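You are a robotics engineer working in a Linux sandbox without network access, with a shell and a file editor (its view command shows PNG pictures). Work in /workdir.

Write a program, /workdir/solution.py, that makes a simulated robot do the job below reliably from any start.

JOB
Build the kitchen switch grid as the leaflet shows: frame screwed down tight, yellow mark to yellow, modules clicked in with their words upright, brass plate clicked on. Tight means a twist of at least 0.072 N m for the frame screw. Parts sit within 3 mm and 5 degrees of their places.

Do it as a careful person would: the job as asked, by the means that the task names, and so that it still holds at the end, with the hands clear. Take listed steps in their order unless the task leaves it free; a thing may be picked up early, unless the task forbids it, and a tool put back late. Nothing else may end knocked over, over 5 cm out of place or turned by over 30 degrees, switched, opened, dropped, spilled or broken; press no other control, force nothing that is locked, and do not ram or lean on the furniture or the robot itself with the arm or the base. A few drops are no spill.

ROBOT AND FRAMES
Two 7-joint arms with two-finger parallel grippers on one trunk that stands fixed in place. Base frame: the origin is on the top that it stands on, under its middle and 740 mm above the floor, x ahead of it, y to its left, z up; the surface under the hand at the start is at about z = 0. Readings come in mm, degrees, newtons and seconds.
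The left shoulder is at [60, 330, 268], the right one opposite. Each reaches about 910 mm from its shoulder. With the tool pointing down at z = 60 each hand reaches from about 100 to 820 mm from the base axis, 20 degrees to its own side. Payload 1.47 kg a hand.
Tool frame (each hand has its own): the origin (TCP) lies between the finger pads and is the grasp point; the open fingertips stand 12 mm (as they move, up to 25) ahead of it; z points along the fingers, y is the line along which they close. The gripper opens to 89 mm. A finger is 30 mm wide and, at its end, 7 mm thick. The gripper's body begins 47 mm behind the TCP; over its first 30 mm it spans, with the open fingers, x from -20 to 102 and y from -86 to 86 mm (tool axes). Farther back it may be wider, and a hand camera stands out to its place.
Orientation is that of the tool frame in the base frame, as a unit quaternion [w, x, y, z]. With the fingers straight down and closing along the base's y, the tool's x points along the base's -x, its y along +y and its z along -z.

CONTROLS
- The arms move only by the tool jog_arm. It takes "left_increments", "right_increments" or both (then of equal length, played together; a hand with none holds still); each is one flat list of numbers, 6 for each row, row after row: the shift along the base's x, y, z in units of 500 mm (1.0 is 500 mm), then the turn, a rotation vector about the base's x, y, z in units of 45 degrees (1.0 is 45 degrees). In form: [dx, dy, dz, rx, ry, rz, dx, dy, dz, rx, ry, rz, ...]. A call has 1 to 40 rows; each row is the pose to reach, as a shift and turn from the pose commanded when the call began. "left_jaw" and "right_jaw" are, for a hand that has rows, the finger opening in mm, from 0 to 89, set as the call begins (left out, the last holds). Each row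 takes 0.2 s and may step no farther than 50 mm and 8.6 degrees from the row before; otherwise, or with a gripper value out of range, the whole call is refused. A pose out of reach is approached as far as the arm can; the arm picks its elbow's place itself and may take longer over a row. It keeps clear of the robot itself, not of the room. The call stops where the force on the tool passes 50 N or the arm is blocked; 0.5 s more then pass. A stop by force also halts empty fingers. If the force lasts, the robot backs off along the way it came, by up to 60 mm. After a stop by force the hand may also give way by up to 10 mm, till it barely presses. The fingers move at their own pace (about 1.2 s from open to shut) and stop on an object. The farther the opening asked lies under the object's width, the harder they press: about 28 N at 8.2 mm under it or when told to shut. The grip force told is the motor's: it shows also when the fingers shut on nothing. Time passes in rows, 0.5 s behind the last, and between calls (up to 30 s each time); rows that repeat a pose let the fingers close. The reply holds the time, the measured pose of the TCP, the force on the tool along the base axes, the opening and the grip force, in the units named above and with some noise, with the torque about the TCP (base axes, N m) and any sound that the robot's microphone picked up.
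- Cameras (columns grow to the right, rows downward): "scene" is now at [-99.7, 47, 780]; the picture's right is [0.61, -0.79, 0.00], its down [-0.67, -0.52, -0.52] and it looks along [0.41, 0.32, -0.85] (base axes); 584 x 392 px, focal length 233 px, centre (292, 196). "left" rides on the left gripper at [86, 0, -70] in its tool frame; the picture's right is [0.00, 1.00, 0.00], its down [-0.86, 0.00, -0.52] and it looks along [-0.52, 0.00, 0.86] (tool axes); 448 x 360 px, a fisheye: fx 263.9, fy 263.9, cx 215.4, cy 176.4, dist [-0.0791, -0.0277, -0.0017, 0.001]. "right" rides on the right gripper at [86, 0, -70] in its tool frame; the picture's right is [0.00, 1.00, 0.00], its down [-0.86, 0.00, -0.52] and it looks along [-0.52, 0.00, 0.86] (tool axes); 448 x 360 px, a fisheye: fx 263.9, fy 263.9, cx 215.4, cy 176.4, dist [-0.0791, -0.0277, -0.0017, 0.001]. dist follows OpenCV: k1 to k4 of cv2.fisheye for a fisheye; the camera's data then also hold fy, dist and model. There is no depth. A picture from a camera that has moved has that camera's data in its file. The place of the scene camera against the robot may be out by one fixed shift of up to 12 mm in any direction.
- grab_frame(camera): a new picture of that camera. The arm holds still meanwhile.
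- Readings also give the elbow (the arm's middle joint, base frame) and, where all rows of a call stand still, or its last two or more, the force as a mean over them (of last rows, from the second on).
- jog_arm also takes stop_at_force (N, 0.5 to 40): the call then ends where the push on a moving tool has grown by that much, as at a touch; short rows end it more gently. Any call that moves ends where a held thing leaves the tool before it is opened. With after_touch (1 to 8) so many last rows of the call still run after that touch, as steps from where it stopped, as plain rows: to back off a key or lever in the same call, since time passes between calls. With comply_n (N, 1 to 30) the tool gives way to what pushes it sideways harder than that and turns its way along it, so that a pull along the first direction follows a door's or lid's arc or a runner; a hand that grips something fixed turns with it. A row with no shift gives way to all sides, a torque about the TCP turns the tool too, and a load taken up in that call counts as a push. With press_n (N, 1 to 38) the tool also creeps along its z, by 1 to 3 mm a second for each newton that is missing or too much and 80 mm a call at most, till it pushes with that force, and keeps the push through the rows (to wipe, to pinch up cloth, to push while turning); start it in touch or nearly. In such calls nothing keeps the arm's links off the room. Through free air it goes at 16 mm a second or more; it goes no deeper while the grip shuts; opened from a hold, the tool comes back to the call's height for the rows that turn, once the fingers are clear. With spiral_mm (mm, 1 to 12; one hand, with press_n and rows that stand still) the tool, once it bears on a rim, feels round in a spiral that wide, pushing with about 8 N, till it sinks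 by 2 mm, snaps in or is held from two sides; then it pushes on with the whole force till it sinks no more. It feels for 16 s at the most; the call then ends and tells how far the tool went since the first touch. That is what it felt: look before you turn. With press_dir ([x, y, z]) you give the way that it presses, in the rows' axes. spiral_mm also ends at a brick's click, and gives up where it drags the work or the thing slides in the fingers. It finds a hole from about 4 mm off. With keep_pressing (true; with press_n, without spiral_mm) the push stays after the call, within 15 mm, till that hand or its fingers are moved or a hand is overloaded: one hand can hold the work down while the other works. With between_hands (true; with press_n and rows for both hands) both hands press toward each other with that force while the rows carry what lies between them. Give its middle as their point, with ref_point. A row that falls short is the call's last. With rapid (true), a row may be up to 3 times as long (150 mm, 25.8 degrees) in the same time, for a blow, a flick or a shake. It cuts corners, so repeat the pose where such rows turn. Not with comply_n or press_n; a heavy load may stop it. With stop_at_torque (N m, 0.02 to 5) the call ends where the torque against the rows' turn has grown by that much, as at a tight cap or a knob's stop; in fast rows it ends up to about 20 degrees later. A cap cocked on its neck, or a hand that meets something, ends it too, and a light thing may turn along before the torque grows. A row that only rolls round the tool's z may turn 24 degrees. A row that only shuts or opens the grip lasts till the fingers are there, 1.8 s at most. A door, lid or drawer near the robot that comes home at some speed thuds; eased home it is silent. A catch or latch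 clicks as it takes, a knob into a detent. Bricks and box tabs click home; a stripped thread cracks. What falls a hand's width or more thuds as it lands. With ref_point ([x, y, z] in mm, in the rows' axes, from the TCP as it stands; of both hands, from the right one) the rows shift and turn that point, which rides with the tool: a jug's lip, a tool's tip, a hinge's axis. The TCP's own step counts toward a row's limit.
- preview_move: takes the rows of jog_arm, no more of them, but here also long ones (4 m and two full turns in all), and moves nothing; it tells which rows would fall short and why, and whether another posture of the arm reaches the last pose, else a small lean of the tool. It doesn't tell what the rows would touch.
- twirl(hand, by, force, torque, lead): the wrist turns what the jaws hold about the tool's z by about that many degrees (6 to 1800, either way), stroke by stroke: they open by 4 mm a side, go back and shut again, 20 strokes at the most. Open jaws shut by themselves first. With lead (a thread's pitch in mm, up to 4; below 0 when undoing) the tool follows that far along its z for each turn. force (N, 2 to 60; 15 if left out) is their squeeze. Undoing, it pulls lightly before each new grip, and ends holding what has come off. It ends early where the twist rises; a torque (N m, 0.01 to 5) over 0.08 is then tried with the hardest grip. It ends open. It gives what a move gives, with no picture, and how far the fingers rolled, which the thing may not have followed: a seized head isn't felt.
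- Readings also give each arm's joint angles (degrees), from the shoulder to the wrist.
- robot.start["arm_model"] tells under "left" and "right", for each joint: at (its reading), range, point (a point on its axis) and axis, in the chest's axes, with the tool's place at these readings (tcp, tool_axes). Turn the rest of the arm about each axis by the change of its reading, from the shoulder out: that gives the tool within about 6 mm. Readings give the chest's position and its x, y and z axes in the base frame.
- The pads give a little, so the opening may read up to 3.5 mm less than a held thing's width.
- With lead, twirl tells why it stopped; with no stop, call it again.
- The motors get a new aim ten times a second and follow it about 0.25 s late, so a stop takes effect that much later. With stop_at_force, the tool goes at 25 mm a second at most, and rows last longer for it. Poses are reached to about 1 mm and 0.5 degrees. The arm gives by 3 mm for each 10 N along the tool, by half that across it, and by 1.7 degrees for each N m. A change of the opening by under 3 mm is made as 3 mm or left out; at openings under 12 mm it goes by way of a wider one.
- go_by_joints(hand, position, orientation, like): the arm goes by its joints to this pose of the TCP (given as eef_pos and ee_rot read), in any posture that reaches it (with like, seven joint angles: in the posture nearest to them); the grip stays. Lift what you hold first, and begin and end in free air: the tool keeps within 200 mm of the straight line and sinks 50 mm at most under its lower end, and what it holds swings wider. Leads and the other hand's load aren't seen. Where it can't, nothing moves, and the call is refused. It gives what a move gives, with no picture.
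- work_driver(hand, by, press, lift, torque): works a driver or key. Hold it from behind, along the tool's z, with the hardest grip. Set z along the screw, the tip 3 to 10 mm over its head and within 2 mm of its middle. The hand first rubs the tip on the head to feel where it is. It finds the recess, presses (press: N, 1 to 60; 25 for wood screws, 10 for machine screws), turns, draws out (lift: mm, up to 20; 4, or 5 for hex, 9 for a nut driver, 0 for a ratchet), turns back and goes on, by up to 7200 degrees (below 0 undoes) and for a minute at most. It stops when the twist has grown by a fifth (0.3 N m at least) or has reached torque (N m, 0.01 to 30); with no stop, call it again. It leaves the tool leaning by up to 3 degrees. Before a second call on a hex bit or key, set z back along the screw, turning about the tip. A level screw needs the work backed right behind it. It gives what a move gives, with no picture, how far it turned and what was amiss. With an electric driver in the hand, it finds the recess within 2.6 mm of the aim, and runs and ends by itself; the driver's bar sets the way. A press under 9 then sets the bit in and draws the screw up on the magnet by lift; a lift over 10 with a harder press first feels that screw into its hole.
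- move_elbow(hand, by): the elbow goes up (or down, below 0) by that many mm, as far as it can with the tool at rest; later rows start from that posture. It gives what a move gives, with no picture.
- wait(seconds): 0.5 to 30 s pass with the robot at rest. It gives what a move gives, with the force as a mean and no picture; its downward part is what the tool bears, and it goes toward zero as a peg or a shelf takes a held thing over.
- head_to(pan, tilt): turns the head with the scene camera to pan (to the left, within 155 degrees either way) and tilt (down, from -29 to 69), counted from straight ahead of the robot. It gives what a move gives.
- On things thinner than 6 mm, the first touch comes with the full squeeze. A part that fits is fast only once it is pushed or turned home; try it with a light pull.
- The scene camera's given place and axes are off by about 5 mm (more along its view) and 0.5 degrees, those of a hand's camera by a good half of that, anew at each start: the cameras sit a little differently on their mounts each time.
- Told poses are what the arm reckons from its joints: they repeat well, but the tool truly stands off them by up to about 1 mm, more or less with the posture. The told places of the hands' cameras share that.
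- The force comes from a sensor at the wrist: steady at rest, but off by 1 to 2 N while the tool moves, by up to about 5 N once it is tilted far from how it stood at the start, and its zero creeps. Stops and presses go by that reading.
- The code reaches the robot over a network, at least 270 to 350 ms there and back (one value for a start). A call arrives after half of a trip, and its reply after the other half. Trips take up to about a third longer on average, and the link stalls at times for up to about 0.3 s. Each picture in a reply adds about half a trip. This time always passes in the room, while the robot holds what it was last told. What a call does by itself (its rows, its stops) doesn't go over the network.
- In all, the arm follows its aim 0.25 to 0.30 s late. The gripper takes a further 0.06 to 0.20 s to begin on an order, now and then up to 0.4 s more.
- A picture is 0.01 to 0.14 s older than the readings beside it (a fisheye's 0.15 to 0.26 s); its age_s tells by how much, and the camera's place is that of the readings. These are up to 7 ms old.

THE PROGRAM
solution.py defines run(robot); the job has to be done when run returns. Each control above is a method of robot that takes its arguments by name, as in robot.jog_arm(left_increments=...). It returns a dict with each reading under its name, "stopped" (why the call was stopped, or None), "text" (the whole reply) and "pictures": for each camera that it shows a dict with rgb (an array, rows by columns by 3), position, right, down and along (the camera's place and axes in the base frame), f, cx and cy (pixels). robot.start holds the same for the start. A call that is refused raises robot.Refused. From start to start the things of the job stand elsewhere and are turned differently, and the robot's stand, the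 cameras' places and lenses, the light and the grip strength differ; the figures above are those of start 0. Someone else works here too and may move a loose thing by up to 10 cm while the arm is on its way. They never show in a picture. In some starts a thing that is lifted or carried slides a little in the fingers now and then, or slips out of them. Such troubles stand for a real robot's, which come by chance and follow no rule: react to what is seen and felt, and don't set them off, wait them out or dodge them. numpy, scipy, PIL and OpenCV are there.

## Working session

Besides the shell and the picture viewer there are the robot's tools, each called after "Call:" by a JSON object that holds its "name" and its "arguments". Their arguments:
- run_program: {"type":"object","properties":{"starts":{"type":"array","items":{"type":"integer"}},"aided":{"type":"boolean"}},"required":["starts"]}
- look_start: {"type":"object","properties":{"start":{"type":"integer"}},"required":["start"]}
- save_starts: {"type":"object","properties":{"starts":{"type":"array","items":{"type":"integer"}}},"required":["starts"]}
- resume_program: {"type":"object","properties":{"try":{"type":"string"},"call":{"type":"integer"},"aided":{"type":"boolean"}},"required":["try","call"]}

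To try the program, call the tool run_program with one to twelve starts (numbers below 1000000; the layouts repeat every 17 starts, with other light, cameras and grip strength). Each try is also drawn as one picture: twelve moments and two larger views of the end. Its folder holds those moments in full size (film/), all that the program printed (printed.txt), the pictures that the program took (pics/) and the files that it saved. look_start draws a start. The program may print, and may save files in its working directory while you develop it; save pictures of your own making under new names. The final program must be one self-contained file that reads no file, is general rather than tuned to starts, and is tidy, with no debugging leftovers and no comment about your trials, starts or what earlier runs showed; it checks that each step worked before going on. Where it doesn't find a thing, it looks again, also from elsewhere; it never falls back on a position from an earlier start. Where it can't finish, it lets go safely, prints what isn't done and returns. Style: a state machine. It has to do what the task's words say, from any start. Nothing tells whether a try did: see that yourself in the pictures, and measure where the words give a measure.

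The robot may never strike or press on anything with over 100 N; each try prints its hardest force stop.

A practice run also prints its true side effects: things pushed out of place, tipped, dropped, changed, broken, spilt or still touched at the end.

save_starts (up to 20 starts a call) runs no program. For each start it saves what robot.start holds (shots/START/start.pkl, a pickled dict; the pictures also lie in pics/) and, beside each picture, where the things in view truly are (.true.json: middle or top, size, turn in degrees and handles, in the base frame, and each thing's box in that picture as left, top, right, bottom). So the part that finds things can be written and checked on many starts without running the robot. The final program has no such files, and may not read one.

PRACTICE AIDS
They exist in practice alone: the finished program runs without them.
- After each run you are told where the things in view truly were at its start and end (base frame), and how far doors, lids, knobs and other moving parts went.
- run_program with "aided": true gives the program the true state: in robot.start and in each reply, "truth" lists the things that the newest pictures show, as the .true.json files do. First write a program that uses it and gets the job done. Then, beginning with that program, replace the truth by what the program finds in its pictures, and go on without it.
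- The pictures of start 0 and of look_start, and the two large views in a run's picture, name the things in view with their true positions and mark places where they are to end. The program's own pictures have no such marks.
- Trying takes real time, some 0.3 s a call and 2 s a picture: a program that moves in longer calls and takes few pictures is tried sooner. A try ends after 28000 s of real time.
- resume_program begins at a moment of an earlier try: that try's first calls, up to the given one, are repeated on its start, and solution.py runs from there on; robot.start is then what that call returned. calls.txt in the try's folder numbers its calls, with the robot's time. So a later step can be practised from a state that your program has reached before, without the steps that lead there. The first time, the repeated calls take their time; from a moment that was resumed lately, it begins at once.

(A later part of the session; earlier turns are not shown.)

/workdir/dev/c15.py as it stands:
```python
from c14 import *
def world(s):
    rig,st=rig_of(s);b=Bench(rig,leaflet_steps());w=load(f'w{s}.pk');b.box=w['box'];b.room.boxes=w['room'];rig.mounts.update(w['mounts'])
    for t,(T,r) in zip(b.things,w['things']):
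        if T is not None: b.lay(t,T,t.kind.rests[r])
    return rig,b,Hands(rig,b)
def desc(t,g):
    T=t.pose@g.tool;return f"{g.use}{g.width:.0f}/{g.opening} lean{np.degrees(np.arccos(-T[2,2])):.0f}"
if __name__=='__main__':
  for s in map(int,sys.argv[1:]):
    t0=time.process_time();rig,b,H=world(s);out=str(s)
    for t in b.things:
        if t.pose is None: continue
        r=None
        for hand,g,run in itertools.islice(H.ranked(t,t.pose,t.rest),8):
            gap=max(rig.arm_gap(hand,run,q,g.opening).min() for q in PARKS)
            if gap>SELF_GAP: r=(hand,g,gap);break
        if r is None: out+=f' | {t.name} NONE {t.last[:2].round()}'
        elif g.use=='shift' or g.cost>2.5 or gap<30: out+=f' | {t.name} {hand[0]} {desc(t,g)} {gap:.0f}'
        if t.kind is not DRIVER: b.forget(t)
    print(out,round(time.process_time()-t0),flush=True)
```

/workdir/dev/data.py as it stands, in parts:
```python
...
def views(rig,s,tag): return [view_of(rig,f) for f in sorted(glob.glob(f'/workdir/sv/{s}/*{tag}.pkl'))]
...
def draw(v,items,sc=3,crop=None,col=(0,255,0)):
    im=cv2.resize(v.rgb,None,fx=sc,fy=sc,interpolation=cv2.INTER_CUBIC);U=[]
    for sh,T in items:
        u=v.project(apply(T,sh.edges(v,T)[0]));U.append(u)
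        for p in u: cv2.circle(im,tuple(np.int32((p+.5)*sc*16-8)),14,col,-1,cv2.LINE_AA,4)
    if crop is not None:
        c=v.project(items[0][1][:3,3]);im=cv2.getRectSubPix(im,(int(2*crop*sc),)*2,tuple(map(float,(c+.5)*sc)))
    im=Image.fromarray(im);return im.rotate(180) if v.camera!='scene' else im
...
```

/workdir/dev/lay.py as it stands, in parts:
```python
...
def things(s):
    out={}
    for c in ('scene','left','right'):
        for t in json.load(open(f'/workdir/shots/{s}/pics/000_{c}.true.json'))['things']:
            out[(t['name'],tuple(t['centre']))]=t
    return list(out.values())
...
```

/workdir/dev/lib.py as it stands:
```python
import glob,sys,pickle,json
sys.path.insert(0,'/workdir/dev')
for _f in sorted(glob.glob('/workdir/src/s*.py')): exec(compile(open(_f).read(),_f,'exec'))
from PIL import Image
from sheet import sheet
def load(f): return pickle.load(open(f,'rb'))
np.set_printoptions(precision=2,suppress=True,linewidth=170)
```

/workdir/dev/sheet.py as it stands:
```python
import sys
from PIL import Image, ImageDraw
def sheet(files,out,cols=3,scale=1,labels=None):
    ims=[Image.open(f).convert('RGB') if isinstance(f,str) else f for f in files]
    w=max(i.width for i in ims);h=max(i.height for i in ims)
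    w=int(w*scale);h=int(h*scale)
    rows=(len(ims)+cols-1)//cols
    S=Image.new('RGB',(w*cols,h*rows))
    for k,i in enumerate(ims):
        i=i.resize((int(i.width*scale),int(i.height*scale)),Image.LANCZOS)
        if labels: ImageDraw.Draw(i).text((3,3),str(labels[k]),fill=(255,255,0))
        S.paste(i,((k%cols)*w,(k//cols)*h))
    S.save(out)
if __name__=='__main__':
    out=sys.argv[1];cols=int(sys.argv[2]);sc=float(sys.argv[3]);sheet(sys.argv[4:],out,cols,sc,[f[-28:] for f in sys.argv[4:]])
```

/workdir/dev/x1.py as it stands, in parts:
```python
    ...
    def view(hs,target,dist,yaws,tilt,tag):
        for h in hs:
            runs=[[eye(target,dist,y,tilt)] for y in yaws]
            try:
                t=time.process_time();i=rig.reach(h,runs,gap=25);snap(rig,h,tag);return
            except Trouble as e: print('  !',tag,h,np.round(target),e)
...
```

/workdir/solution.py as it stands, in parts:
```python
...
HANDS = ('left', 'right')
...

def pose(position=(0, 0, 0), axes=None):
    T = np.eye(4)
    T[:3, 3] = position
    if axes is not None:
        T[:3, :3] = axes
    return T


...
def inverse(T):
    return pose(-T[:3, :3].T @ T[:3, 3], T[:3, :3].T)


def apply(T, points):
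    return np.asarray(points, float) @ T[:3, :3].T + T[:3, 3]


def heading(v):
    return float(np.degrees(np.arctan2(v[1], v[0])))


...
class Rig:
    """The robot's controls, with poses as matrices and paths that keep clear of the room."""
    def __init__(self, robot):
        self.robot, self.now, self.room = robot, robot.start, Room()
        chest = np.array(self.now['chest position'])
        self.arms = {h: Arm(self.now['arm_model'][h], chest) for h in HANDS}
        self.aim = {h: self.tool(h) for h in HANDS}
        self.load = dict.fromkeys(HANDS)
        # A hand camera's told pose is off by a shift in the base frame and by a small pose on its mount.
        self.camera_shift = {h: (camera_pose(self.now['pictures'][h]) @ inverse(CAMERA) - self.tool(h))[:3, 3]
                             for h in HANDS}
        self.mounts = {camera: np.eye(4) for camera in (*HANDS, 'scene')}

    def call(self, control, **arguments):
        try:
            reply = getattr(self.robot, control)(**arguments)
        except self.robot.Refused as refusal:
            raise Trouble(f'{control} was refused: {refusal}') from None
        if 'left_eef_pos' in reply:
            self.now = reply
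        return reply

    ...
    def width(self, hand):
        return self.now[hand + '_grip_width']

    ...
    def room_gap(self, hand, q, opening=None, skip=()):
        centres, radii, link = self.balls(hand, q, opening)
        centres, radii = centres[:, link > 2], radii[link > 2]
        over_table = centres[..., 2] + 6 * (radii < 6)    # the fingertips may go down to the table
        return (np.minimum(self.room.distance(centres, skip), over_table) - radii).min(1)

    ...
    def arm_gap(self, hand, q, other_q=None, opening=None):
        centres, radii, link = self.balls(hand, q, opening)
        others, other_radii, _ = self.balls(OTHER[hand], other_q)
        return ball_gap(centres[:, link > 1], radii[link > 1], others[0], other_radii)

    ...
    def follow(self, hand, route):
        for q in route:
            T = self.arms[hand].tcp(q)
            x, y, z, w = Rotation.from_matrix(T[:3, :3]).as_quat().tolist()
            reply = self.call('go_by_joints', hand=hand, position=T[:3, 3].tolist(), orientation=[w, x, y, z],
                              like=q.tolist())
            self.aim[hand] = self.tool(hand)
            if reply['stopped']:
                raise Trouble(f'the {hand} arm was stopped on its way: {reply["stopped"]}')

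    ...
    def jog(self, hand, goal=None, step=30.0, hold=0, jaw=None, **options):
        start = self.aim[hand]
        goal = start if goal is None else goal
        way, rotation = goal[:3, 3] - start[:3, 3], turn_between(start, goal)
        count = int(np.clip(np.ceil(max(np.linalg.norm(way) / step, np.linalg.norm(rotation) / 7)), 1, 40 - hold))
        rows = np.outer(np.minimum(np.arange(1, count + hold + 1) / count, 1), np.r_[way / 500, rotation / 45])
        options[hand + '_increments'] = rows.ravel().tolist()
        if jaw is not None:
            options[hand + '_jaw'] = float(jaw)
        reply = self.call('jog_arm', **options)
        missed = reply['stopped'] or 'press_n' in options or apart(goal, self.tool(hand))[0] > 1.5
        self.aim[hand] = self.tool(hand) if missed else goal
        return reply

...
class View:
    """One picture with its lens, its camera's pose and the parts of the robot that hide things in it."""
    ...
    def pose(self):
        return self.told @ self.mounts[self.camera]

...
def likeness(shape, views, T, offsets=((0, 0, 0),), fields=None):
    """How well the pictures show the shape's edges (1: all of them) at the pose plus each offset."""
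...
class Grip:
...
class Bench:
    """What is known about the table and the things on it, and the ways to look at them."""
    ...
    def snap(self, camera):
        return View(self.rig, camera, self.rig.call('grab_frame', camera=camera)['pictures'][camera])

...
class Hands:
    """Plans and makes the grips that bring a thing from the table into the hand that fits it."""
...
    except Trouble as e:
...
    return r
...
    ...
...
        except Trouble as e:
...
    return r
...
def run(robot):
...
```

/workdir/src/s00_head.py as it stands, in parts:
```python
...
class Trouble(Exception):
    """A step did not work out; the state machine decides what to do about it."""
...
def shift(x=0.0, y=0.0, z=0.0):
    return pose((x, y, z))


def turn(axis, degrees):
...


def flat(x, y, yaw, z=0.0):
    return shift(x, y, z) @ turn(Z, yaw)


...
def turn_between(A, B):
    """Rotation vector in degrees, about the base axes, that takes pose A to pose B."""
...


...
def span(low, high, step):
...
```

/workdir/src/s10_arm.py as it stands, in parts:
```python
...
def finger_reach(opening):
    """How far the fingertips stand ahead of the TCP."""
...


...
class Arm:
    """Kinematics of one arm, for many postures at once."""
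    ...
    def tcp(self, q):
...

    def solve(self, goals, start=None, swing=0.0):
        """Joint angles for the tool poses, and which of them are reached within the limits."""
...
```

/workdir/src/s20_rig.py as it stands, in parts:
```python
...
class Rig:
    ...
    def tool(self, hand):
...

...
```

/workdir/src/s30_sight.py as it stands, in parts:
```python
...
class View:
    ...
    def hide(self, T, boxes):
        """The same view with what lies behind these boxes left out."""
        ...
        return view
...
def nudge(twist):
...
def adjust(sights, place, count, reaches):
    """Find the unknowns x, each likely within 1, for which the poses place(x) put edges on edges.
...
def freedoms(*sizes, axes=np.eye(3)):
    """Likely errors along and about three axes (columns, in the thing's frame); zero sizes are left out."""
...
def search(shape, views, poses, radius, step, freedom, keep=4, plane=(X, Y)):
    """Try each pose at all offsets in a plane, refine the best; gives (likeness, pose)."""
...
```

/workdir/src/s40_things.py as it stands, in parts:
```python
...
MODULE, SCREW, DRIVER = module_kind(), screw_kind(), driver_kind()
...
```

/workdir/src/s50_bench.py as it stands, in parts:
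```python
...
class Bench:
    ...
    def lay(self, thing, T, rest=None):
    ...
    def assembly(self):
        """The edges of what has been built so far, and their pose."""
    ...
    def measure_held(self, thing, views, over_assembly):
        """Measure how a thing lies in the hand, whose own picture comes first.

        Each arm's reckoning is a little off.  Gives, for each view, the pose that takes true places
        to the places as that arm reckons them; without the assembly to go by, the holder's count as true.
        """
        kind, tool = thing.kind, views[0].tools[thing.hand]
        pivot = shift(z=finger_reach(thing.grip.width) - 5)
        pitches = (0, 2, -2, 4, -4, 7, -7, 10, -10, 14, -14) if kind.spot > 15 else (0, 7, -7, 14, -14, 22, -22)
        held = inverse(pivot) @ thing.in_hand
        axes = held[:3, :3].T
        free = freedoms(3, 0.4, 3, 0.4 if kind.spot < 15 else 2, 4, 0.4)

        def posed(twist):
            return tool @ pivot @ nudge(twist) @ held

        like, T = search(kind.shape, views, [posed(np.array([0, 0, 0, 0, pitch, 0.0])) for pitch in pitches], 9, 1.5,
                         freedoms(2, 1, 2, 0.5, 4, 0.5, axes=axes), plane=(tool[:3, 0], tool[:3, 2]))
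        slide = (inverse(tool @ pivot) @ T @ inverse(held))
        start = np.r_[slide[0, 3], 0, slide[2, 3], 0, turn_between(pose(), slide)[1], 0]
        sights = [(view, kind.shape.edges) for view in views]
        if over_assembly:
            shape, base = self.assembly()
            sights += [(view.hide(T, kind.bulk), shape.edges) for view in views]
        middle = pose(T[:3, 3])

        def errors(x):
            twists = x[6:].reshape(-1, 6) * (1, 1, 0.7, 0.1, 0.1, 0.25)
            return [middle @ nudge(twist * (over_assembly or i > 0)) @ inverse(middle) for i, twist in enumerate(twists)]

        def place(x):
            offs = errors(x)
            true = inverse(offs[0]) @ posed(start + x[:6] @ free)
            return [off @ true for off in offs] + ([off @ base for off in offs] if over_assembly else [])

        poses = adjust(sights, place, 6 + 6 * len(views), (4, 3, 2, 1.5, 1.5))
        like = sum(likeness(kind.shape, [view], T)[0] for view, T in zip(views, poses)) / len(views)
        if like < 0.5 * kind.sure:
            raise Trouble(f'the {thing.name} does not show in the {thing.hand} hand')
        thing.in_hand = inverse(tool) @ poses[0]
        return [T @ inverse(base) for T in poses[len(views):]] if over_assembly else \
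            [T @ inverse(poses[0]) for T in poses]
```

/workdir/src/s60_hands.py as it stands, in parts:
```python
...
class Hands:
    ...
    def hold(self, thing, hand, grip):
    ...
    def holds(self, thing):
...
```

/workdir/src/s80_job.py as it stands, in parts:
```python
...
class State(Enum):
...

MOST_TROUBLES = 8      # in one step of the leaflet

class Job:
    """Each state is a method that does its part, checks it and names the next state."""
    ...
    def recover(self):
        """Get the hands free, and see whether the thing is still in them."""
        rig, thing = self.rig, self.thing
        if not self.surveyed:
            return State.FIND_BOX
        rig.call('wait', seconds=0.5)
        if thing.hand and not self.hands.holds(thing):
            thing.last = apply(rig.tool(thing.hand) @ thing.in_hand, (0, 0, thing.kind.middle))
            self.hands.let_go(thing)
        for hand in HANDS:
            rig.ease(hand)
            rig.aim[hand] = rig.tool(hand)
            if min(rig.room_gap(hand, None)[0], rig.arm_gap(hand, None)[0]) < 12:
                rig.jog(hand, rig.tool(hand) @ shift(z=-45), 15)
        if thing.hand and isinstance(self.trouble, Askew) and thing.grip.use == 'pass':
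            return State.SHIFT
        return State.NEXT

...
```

```bash
cd /workdir && wc -l src/*.py && cat > dev/hook.py <<'EOF'


# ---- development hooks (never part of the final program)
import pickle as _pk, time as _time, traceback as _tb, base64 as _b64
_log = open('log.txt', 'w')
_S = dict(n=0, job=None, truth={}, k=0)
def _say(*a):
    print(*a, file=_log, flush=True)
def _r(v, d=1): return np.round(np.asarray(v, float), d).tolist()
def _err(A, B):
    D = inverse(B) @ A; return _r(np.r_[D[:3, 3], np.degrees(Rotation.from_matrix(D[:3, :3]).as_rotvec())])
_call = Rig.call
def _call2(self, control, **k):
    try: r = _call(self, control, **k)
    except Trouble as e:
        _say('   REFUSED', control, e); raise
    _S['n'] += 1
    if control == 'grab_frame':
        _S['truth'] = r.get('truth'); return r
    h = k.get('hand') or ('left' if 'left_increments' in k else 'right')
    o = {a: (round(b, 2) if isinstance(b, float) else b) for a, b in k.items() if a not in ('hand', 'position', 'orientation', 'like') and 'incr' not in a}
    if h + '_increments' in k: o['d'] = _r(np.array(k[h + '_increments'][-6:]) * [500, 500, 500, 45, 45, 45])
    extra = [l for l in r['text'].split('\n') if not l.startswith(('left_', 'right_', 'chest', 'head', 't:', 'stopped', 'truth'))]
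    _say(f"  {_S['n']} t{r['t']:.0f} {control[:5]} {h[0]}", o, _r(r[h + '_eef_pos']), 'F', r[h + '_force'], 'Tz', r[h + '_ft_torque'][2], 'w', r[h + '_grip_width'], (r['stopped'] or '')[:110], ' '.join(extra)[:260])
    return r
Rig.call = _call2
def _state(job):
    ts = job.things; ks = lambda t: (t.kind.rests.index(t.rest) if t.rest else None)
    return dict(things=[dict(pose=t.pose, rest=ks(t), last=t.last, home=t.home, hand=t.hand, in_hand=t.in_hand, done=t.done,
                             grip=t.grip and dict(vars(t.grip))) for t in ts], boxes=job.rig.room.boxes, mounts=dict(job.rig.mounts),
                camera_shift=job.rig.camera_shift, aim=dict(job.rig.aim), load=dict(job.rig.load), box=job.bench.box, leaflet=job.bench.leaflet,
                frame=job.bench.frame, tight=[ts.index(t) for t in job.tight], cur=ts.index(job.thing) if job.thing else None,
                arms={h: vars(a) for h, a in job.rig.arms.items()},
                read={k: v for k, v in job.rig.now.items() if k not in ('pictures', 'text', 'truth', 'arm_model')})
def _restore(job, d):
    for t, e in zip(job.things, d['things']):
        vars(t).update(e); t.rest = None if e['rest'] is None else t.kind.rests[e['rest']]; t.grip = e['grip'] and Grip(**e['grip'])
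    rig, b = job.rig, job.bench
    rig.room.boxes = d['boxes']; rig.mounts.update(d['mounts']); rig.camera_shift = d['camera_shift']; rig.aim = dict(d['aim']); rig.load = dict(d['load'])
    for h in HANDS: vars(rig.arms[h]).update(d['arms'][h])
    b.box, b.leaflet, b.frame = d['box'], d['leaflet'], d['frame']; job.tight = [job.things[i] for i in d['tight']]
    job.thing = None if d['cur'] is None else job.things[d['cur']]; job.surveyed = True
_snap = Bench.snap
def _snap2(self, camera):
    pic = self.rig.call('grab_frame', camera=camera)['pictures'][camera]
    d = dict(pic); d.update(cam=camera, truth=_S['truth'], state=_state(_S['job'])); d['read'] = d['state']['read']
    _pk.dump(d, open(f"v{_S['n']:04d}_{_S['tag']}.pkl", 'wb')); _say(f"  {_S['n']} snap {camera}")
    return View(self.rig, camera, pic)
Bench.snap = _snap2
def _wrap_state(name):
    f = getattr(Job, name)
    def g(self):
        _S['job'], _S['tag'] = self, name + ('_' + self.thing.name.replace(' ', '') if self.thing else '')
        if name != 'next':
            _say(f"== {_S['tag']} call {_S['n']} cpu {_time.process_time():.0f}")
            _pk.dump(_state(self), open(f"s{_S['n']:04d}_{_S['tag']}.st", 'wb'))
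        try: return f(self)
        except Trouble as e:
            _say('!! TROUBLE', type(e).__name__, e); raise
        except Exception:
            _say(_tb.format_exc()); print(_tb.format_exc()[-500:]); return State.END
    setattr(Job, name, g)
for _s in State:
    if _s is not State.END: _wrap_state(_s.name.lower())
_settle = settle
def settle(kind, views, point, *a):
    r = _settle(kind, views, point, *a)
    if len(views) == 1: _say('   settle', round(r[0], 2), 'rest', kind.rests.index(r[2]), _r(apply(r[1], (0, 0, kind.middle)) - point), round(heading((r[1] @ inverse(r[2].pose))[:3, 0])))
    return r
_mh = Bench.measure_held
def _mh2(self, thing, views, over):
    before = thing.in_hand; r = _mh(self, thing, views, over); tool = views[0].tools[thing.hand]; T = tool @ thing.in_hand
    p = thing.grip.tool
    _say('   held', 'vs nominal', _err(thing.in_hand @ p, pose()), 'change', _err(thing.in_hand, before), 'offs', [_r(apply(o, T[:3, 3]) - T[:3, 3]) + [round(heading(o[:3, 0]), 2)] for o in r],
         'like', [round(float(likeness(thing.kind.shape, [v], o @ inverse(r[0]) @ T)[0]), 2) for v, o in zip(views, r)])
    return r
Bench.measure_held = _mh2
_wb = word_below
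def word_below(view, T):
    r = _wb(view, T); _say('   word', round(float(r), 2)); return r
_pick = Hands.hover
def _hover(self, thing):
    h, g = _pick(self, thing); T = thing.pose @ g.tool
    _say('   grip', h, g.use, g.width, g.opening, 'lean', round(float(np.degrees(np.arccos(-T[2, 2])))), _r(thing.last)); return h, g
Hands.hover = _hover
_RESUME = None
def run(robot):
    if _RESUME:
        d, first = _pk.loads(_b64.b64decode(_RESUME))
        class _Arm(Arm):
            def __init__(self, *a): self.foot = np.zeros(3)
        globals()['Arm'] = _Arm
        st = robot.start; st.setdefault('arm_model', dict.fromkeys(HANDS))
        for k, v in d['read'].items(): st.setdefault(k, v)
        pics = st.setdefault('pictures', {})
        for h in HANDS: pics.setdefault(h, dict(right=X, down=Y, along=Z, position=X))
        job = Job(robot); _restore(job, d); job.run(State[first])
    else:
        job = Job(robot); job.run()
    print('sim', job.rig.now['t'], 'calls', _S['n'])
EOF
cat > dev/build.sh <<'EOF'
#!/bin/bash
# build.sh [dev|final] [state.st STATE]
cd /workdir
if [ "$1" = final ]; then cat src/s*.py > solution.py; else cat src/s*.py dev/hook.py > solution.py; fi
if [ -n "$2" ]; then python3 - "$2" "$3" <<'PY'
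import sys,pickle,base64
s=open('solution.py').read();b=base64.b64encode(pickle.dumps((pickle.load(open(sys.argv[1],'rb')),sys.argv[2]))).decode()
open('solution.py','w').write(s.replace('_RESUME = None',f'_RESUME = "{b}"'))
PY
fi
python3 -m py_compile solution.py && wc -l solution.py
EOF
chmod +x dev/build.sh
python3 - <<'EOF'
p='/workdir/src/s80_job.py';s=open(p).read()
s=s.replace("min(rig.room_gap(hand, None)[0], rig.arm_gap(hand, None)[0])","min(rig.room_gap(hand, None)[0], rig.arm_gap(hand, None)[0])")
open(p,'w').write(s)
EOF
dev/build.sh dev; python3 -m pyflakes solution.py 2>/dev/null | head
```

```text
   92 src/s00_head.py
  118 src/s10_arm.py
  283 src/s20_rig.py
  276 src/s30_sight.py
  195 src/s40_things.py
  281 src/s50_bench.py
  202 src/s60_hands.py
  152 src/s70_fit.py
  178 src/s80_job.py
 1777 total
1877 solution.py
```

```bash
cd /workdir/dev && cat > m1.py <<'EOF'
from c15 import *
import lib
class Mock:
    class Refused(Exception): pass
    def __init__(s,n):
        s.start=load(f'/workdir/shots/{n}/start.pkl');s.now=dict(s.start)
        s.A={h:Arm(s.start['arm_model'][h],np.array(s.start['chest position'])) for h in HANDS};s.n=0;s.want=0;s.go=0;s.min={}
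    def q(s,h): return np.array(s.now[h+'_joint angles'])
    def set(s,h,q):
        T=s.A[h].tcp(q);x,y,z,w=Rotation.from_matrix(T[:3,:3]).as_quat();s.now=dict(s.now);s.n+=1
        s.now.update({h+'_eef_pos':list(T[:3,3]),h+'_ee_rot':[w,x,y,z],h+'_joint angles':list(q),'stopped':None,'text':'snap','t':s.n});return s.now
    def go_by_joints(s,hand,position,orientation,like): s.go+=1;return s.set(hand,np.array(like))
    def jog_arm(s,**k):
        h='left' if 'left_increments' in k else 'right';r=np.array(k[h+'_increments'][-6:]);T=s.A[h].tcp(s.q(h))
        G=pose(T[:3,3]+r[:3]*500,cv2.Rodrigues(np.radians(r[3:]*45))[0]@T[:3,:3]);q,ok=s.A[h].solve([G],s.q(h))
        if not ok[0]: print('   jog unreachable',h,G[:3,3],q[0].round())
        s.set(h,q[0])
        if h+'_jaw' in k: s.now[h+'_grip_width']=k[h+'_jaw'] or s.want;s.want=0
        return s.now
    def twirl(s,hand,**k): return dict(s.now,stopped='twist')
    def work_driver(s,hand,**k): s.jog_arm(**{hand+'_increments':[0,0,-10/500,0,0,0]});return dict(s.now,stopped='twist')
    def wait(s,**k): return s.now
class FV:
    def __init__(s,rig,c): s.camera=c
Bench.snap=lambda self,c:FV(self.rig,c)
Bench.confirm=lambda self,t,v:bool(v)
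Bench.measure_held=lambda self,t,v,o:([pose()]*len(v),(o and len(v)<2 and print('   no side view',t.name)))[0]
import builtins
G=Bench.__init__.__globals__
G['word_below']=lambda v,T:1;G['fit']=lambda sh,v,T,*a:T;G['likeness']=lambda *a:[1]
_c=Hands.close_on
def c(self,h,g,n): self.rig.robot.want=g.width;_c(self,h,g,n)
Hands.close_on=c
def nofind(self,t): raise Trouble('find')
Bench.find=nofind
for s in map(int,sys.argv[1:]):
    t0=time.process_time();m=Mock(s);j=Job(m);b=j.bench;w=load(f'w{s}.pk');b.box=w['box'];b.room.boxes=w['room'];j.surveyed=True
    for t,(T,r) in zip(b.things,w['things']):
        if T is not None: b.lay(t,T,t.kind.rests[r])
    if s in(6,11): t=b.things[2];b.lay(t,flat(*min(tt(s,'frame screw'),key=lambda u:-np.linalg.norm(u['centre'][:2]-b.things[1].last[:2]))['centre'][:2],30)@SCREW.rests[0].pose,SCREW.rests[0])
    print('layout',s);j.run(State.NEXT);print('  calls',m.n,'go',m.go,'cpu',round(time.process_time()-t0),flush=True)
EOF
export OMP_NUM_THREADS=1 OPENBLAS_NUM_THREADS=1; (timeout 550 python3 m1.py 0 1 2 3 4 5 6 7 8 > o1.txt 2>&1 &) ; timeout 550 python3 m1.py 9 10 11 12 13 14 15 16 > o2.txt 2>&1; sleep 15; cat o1.txt o2.txt | uniq -c | cut -c1-170 | head -120
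```

```text
      1 layout 0
      1    jog unreachable left [259.79 299.83  85.61] [-12. -51.  30. 178.  29.  52.  79.]
      1    jog unreachable left [259.78 268.83  85.61] [ 17. -44.   0. 178.   0.  46. 107.]
      1 The switch grid is built.
      1   calls 299 go 87 cpu 18
      1 layout 1
      1 The switch grid is built.
      1   calls 292 go 80 cpu 19
      1 layout 2
      1 The switch grid is built.
      1   calls 314 go 93 cpu 21
      1 layout 3
      1 The switch grid is built.
      1   calls 303 go 91 cpu 21
      1 layout 4
      1 The switch grid is built.
      1   calls 302 go 90 cpu 21
      1 layout 5
      1 The switch grid is built.
      1   calls 310 go 89 cpu 25
      1 layout 6
      1 The switch grid is built.
      1   calls 320 go 98 cpu 22
      1 layout 7
      1 The switch grid is built.
      1   calls 322 go 101 cpu 29
      1 layout 8
      1 The switch grid is built.
      1   calls 313 go 92 cpu 17
      1 layout 9
      1 The switch grid is built.
      1   calls 348 go 108 cpu 43
      1 layout 10
      1 The switch grid is built.
      1   calls 311 go 99 cpu 18
      1 layout 11
      1 The switch grid is built.
      1   calls 315 go 94 cpu 34
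      1 layout 12
      8 PICK: no hand gets at the oven switch
      1 Not done: oven switch not fitted, hob switch not fitted, fridge switch not fitted, neon not fitted, middle fuse not fitted, right fuse not fitted, brass plate not
      1   calls 119 go 39 cpu 13
      1 layout 13
      1 The switch grid is built.
      1   calls 326 go 96 cpu 26
      1 layout 14
      1 The switch grid is built.
      1   calls 296 go 84 cpu 28
      1 layout 15
      1 The switch grid is built.
      1   calls 315 go 85 cpu 17
      1 layout 16
      1 The switch grid is built.
      1   calls 314 go 92 cpu 20
```

```bash
cd /workdir/dev && cat > c16.py <<'EOF'
from c15 import *
rig,b,H=world(1)
def old(f):
    d=load(f'../runs/{f}.pkl');rig.now=d['read'];v=View(rig,d['cam'],d);v.rgb=d['rgb'];return v
T={t.name:t for t in b.things};ims=[]
def go(name,hand,grip,fs,over,flip=False):
    t=T[name];H.hold(t,hand,grip);V=[old(f) for f in fs];t0=time.process_time()
    try: offs=b.measure_held(t,V,over)
    except Trouble as e: print(name,e);return
    P=V[0].tools[hand]@t.in_hand
    Ps=[o@inverse(offs[0])@P for o in offs]
    print(name,err(t.in_hand@grip.tool,pose()),[(apply(o,P[:3,3])-P[:3,3]) for o in offs],[round(likeness(t.kind.shape,[v],p)[0],2) for v,p in zip(V,Ps)],round(time.process_time()-t0,2))
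    for v,p in zip(V,Ps): ims.append(draw(v,[(t.kind.shape,p)],3,50 if t.kind is not DRIVER else 130).resize((300,300)))
    rig.load[hand]=None
go('left screw','right',SCREW.rests[0].grips[0],['006_start1/025_A','006_start1/024_B'],False)
go('screwdriver','right',DRIVER.rests[0].grips[0],['013_start1/027_A','013_start1/026_B'],False)
b.frame=b.box@shift(z=62)
go('left screw','left',SCREW.holds[0],['008_start1/017_B','008_start1/018_side'],True)
go('screwdriver','left',DRIVER.holds[0],['015_start1/012_B','015_start1/013_side'],True)
go('hob switch','left',MODULE.holds[0],['019_start1/023_overhob'],True)
go('fridge switch','left',MODULE.holds[0],['019_start1/051_overfridge'],True)
sheet(ims,'a.png',5)
EOF
python3 c16.py
```

```text
left screw [ 0.39 -0.03  8.43  0.01 -9.59 -0.05] [array([-0.,  0., -0.]), array([-0.33, -0.1 ,  0.16])] [np.float64(0.03), np.float64(0.51)] 0.06
screwdriver the screwdriver does not show in the right hand
left screw [  9.41  -0.08   1.96  -0.01 -16.7   -0.  ] [array([-0.01,  0.58,  1.24]), array([0.79, 0.25, 1.13])] [np.float64(0.3), np.float64(0.19)] 0.08
screwdriver [-1.01 -0.25  1.66 -0.75 -0.97 -0.01] [array([-0.43,  0.98,  0.72]), array([0.59, 0.87, 1.67])] [np.float64(0.57), np.float64(0.56)] 0.11
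hob switch [ 0.33 -0.65 -2.01  0.04  9.57 -0.01] [array([0.85, 0.31, 0.95])] [np.float64(0.46)] 0.04
fridge switch [-0.69 -0.02  1.74 -0.03 -0.21  0.04] [array([1.18, 0.8 , 1.06])] [np.float64(0.51)] 0.05
```

View /workdir/dev/a.png

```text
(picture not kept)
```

```bash
cd /workdir && python3 - <<'EOF'
p='src/s50_bench.py';s=open(p).read()
a=s.index("        kind, tool = thing.kind, views[0].tools[thing.hand]")
s=s[:a]+'''        kind, tool = thing.kind, views[0].tools[thing.hand]
        pivot = tool @ shift(z=finger_reach(thing.grip.width) - 5)
        held = inverse(pivot) @ tool @ thing.in_hand
        shape, base = self.assembly()
        free = freedoms(1.5, 0.3, 1.5, 1.5 if kind.spot > 30 else 0.4, 2, 0.4)

        def refine(slide):
            T = pivot @ nudge(slide) @ held
            sights = [(view, kind.shape.edges) for view in views]
            sights += [(view.hide(T, kind.bulk), shape.edges) for view in views if over_assembly]

            def errors(x):
                twists = x[6:].reshape(-1, 6) * (1, 1, 0.7, 0.1, 0.1, 0.25)
                return [pose(T[:3, 3]) @ nudge(twist * (over_assembly or i > 0)) @ pose(-T[:3, 3])
                        for i, twist in enumerate(twists)]

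            def place(x):
                offs = errors(x)
                true = inverse(offs[0]) @ pivot @ nudge(slide + x[:6] @ free) @ held
                return [off @ true for off in offs] + [off @ base for off in offs if over_assembly]

            poses = adjust(sights, place, 6 + 6 * len(views), (4, 3, 2, 1.5, 1.5))
            return max(likeness(kind.shape, [view], T)[0] for view, T in zip(views, poses)) \\
                + np.mean([likeness(kind.shape, [view], T)[0] for view, T in zip(views, poses)]), poses

        pitches = span(-14, 14, 2) if kind.spot > 15 else span(-24, 24, 6)
        T = search(kind.shape, views, [pivot @ turn(Y, pitch) @ held for pitch in pitches], 9, 1.5,
                   freedoms(2, 1, 2, 0.5, 4, 0.5, axes=held[:3, :3].T), plane=(tool[:3, 0], tool[:3, 2]))[1]
        slid = inverse(pivot) @ T @ inverse(held)
        like, poses = refine(np.zeros(6))
        other = refine(np.array([slid[0, 3], 0, slid[2, 3], 0, turn_between(pose(), slid)[1], 0]))
        if other[0] > like + 0.2:
            like, poses = other
        if like < 0.5 * kind.sure:
            raise Trouble(f'the {thing.name} does not show in the {thing.hand} hand')
        thing.in_hand = inverse(tool) @ poses[0]
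        return [T @ inverse(base) for T in poses[len(views):]] if over_assembly else \\
            [T @ inverse(poses[0]) for T in poses]
'''
open(p,'w').write(s)
EOF
cd dev && python3 c16.py; cd .. && sed -i 's/^MOST_TROUBLES = 8 /MOST_TROUBLES = 5 /' src/s80_job.py && dev/build.sh dev
```

```text
left screw [ 0.83  0.07  0.92 -0.    0.5  -0.03] [array([-0.,  0., -0.]), array([-0.6 , -0.05, -0.28])] [np.float64(0.17), np.float64(0.39)] 0.1
screwdriver the screwdriver does not show in the right hand
left screw [ 0.74  0.04  0.59  0.04  0.66 -0.  ] [array([-0.01,  0.57,  1.22]), array([0.73, 0.25, 1.13])] [np.float64(0.29), np.float64(0.21)] 0.16
screwdriver [ 0.14 -0.2   0.34 -0.63 -1.31 -0.  ] [array([-0.43,  0.99,  0.72]), array([0.67, 0.88, 1.66])] [np.float64(0.57), np.float64(0.58)] 0.22
hob switch [ 0.3  -0.03  0.95 -0.06  0.86  0.09] [array([0.86, 0.28, 0.93])] [np.float64(0.46)] 0.09
fridge switch [ 0.55 -0.02  0.07 -0.   -0.45  0.02] [array([1.19, 0.8 , 1.07])] [np.float64(0.53)] 0.08
1879 solution.py
```

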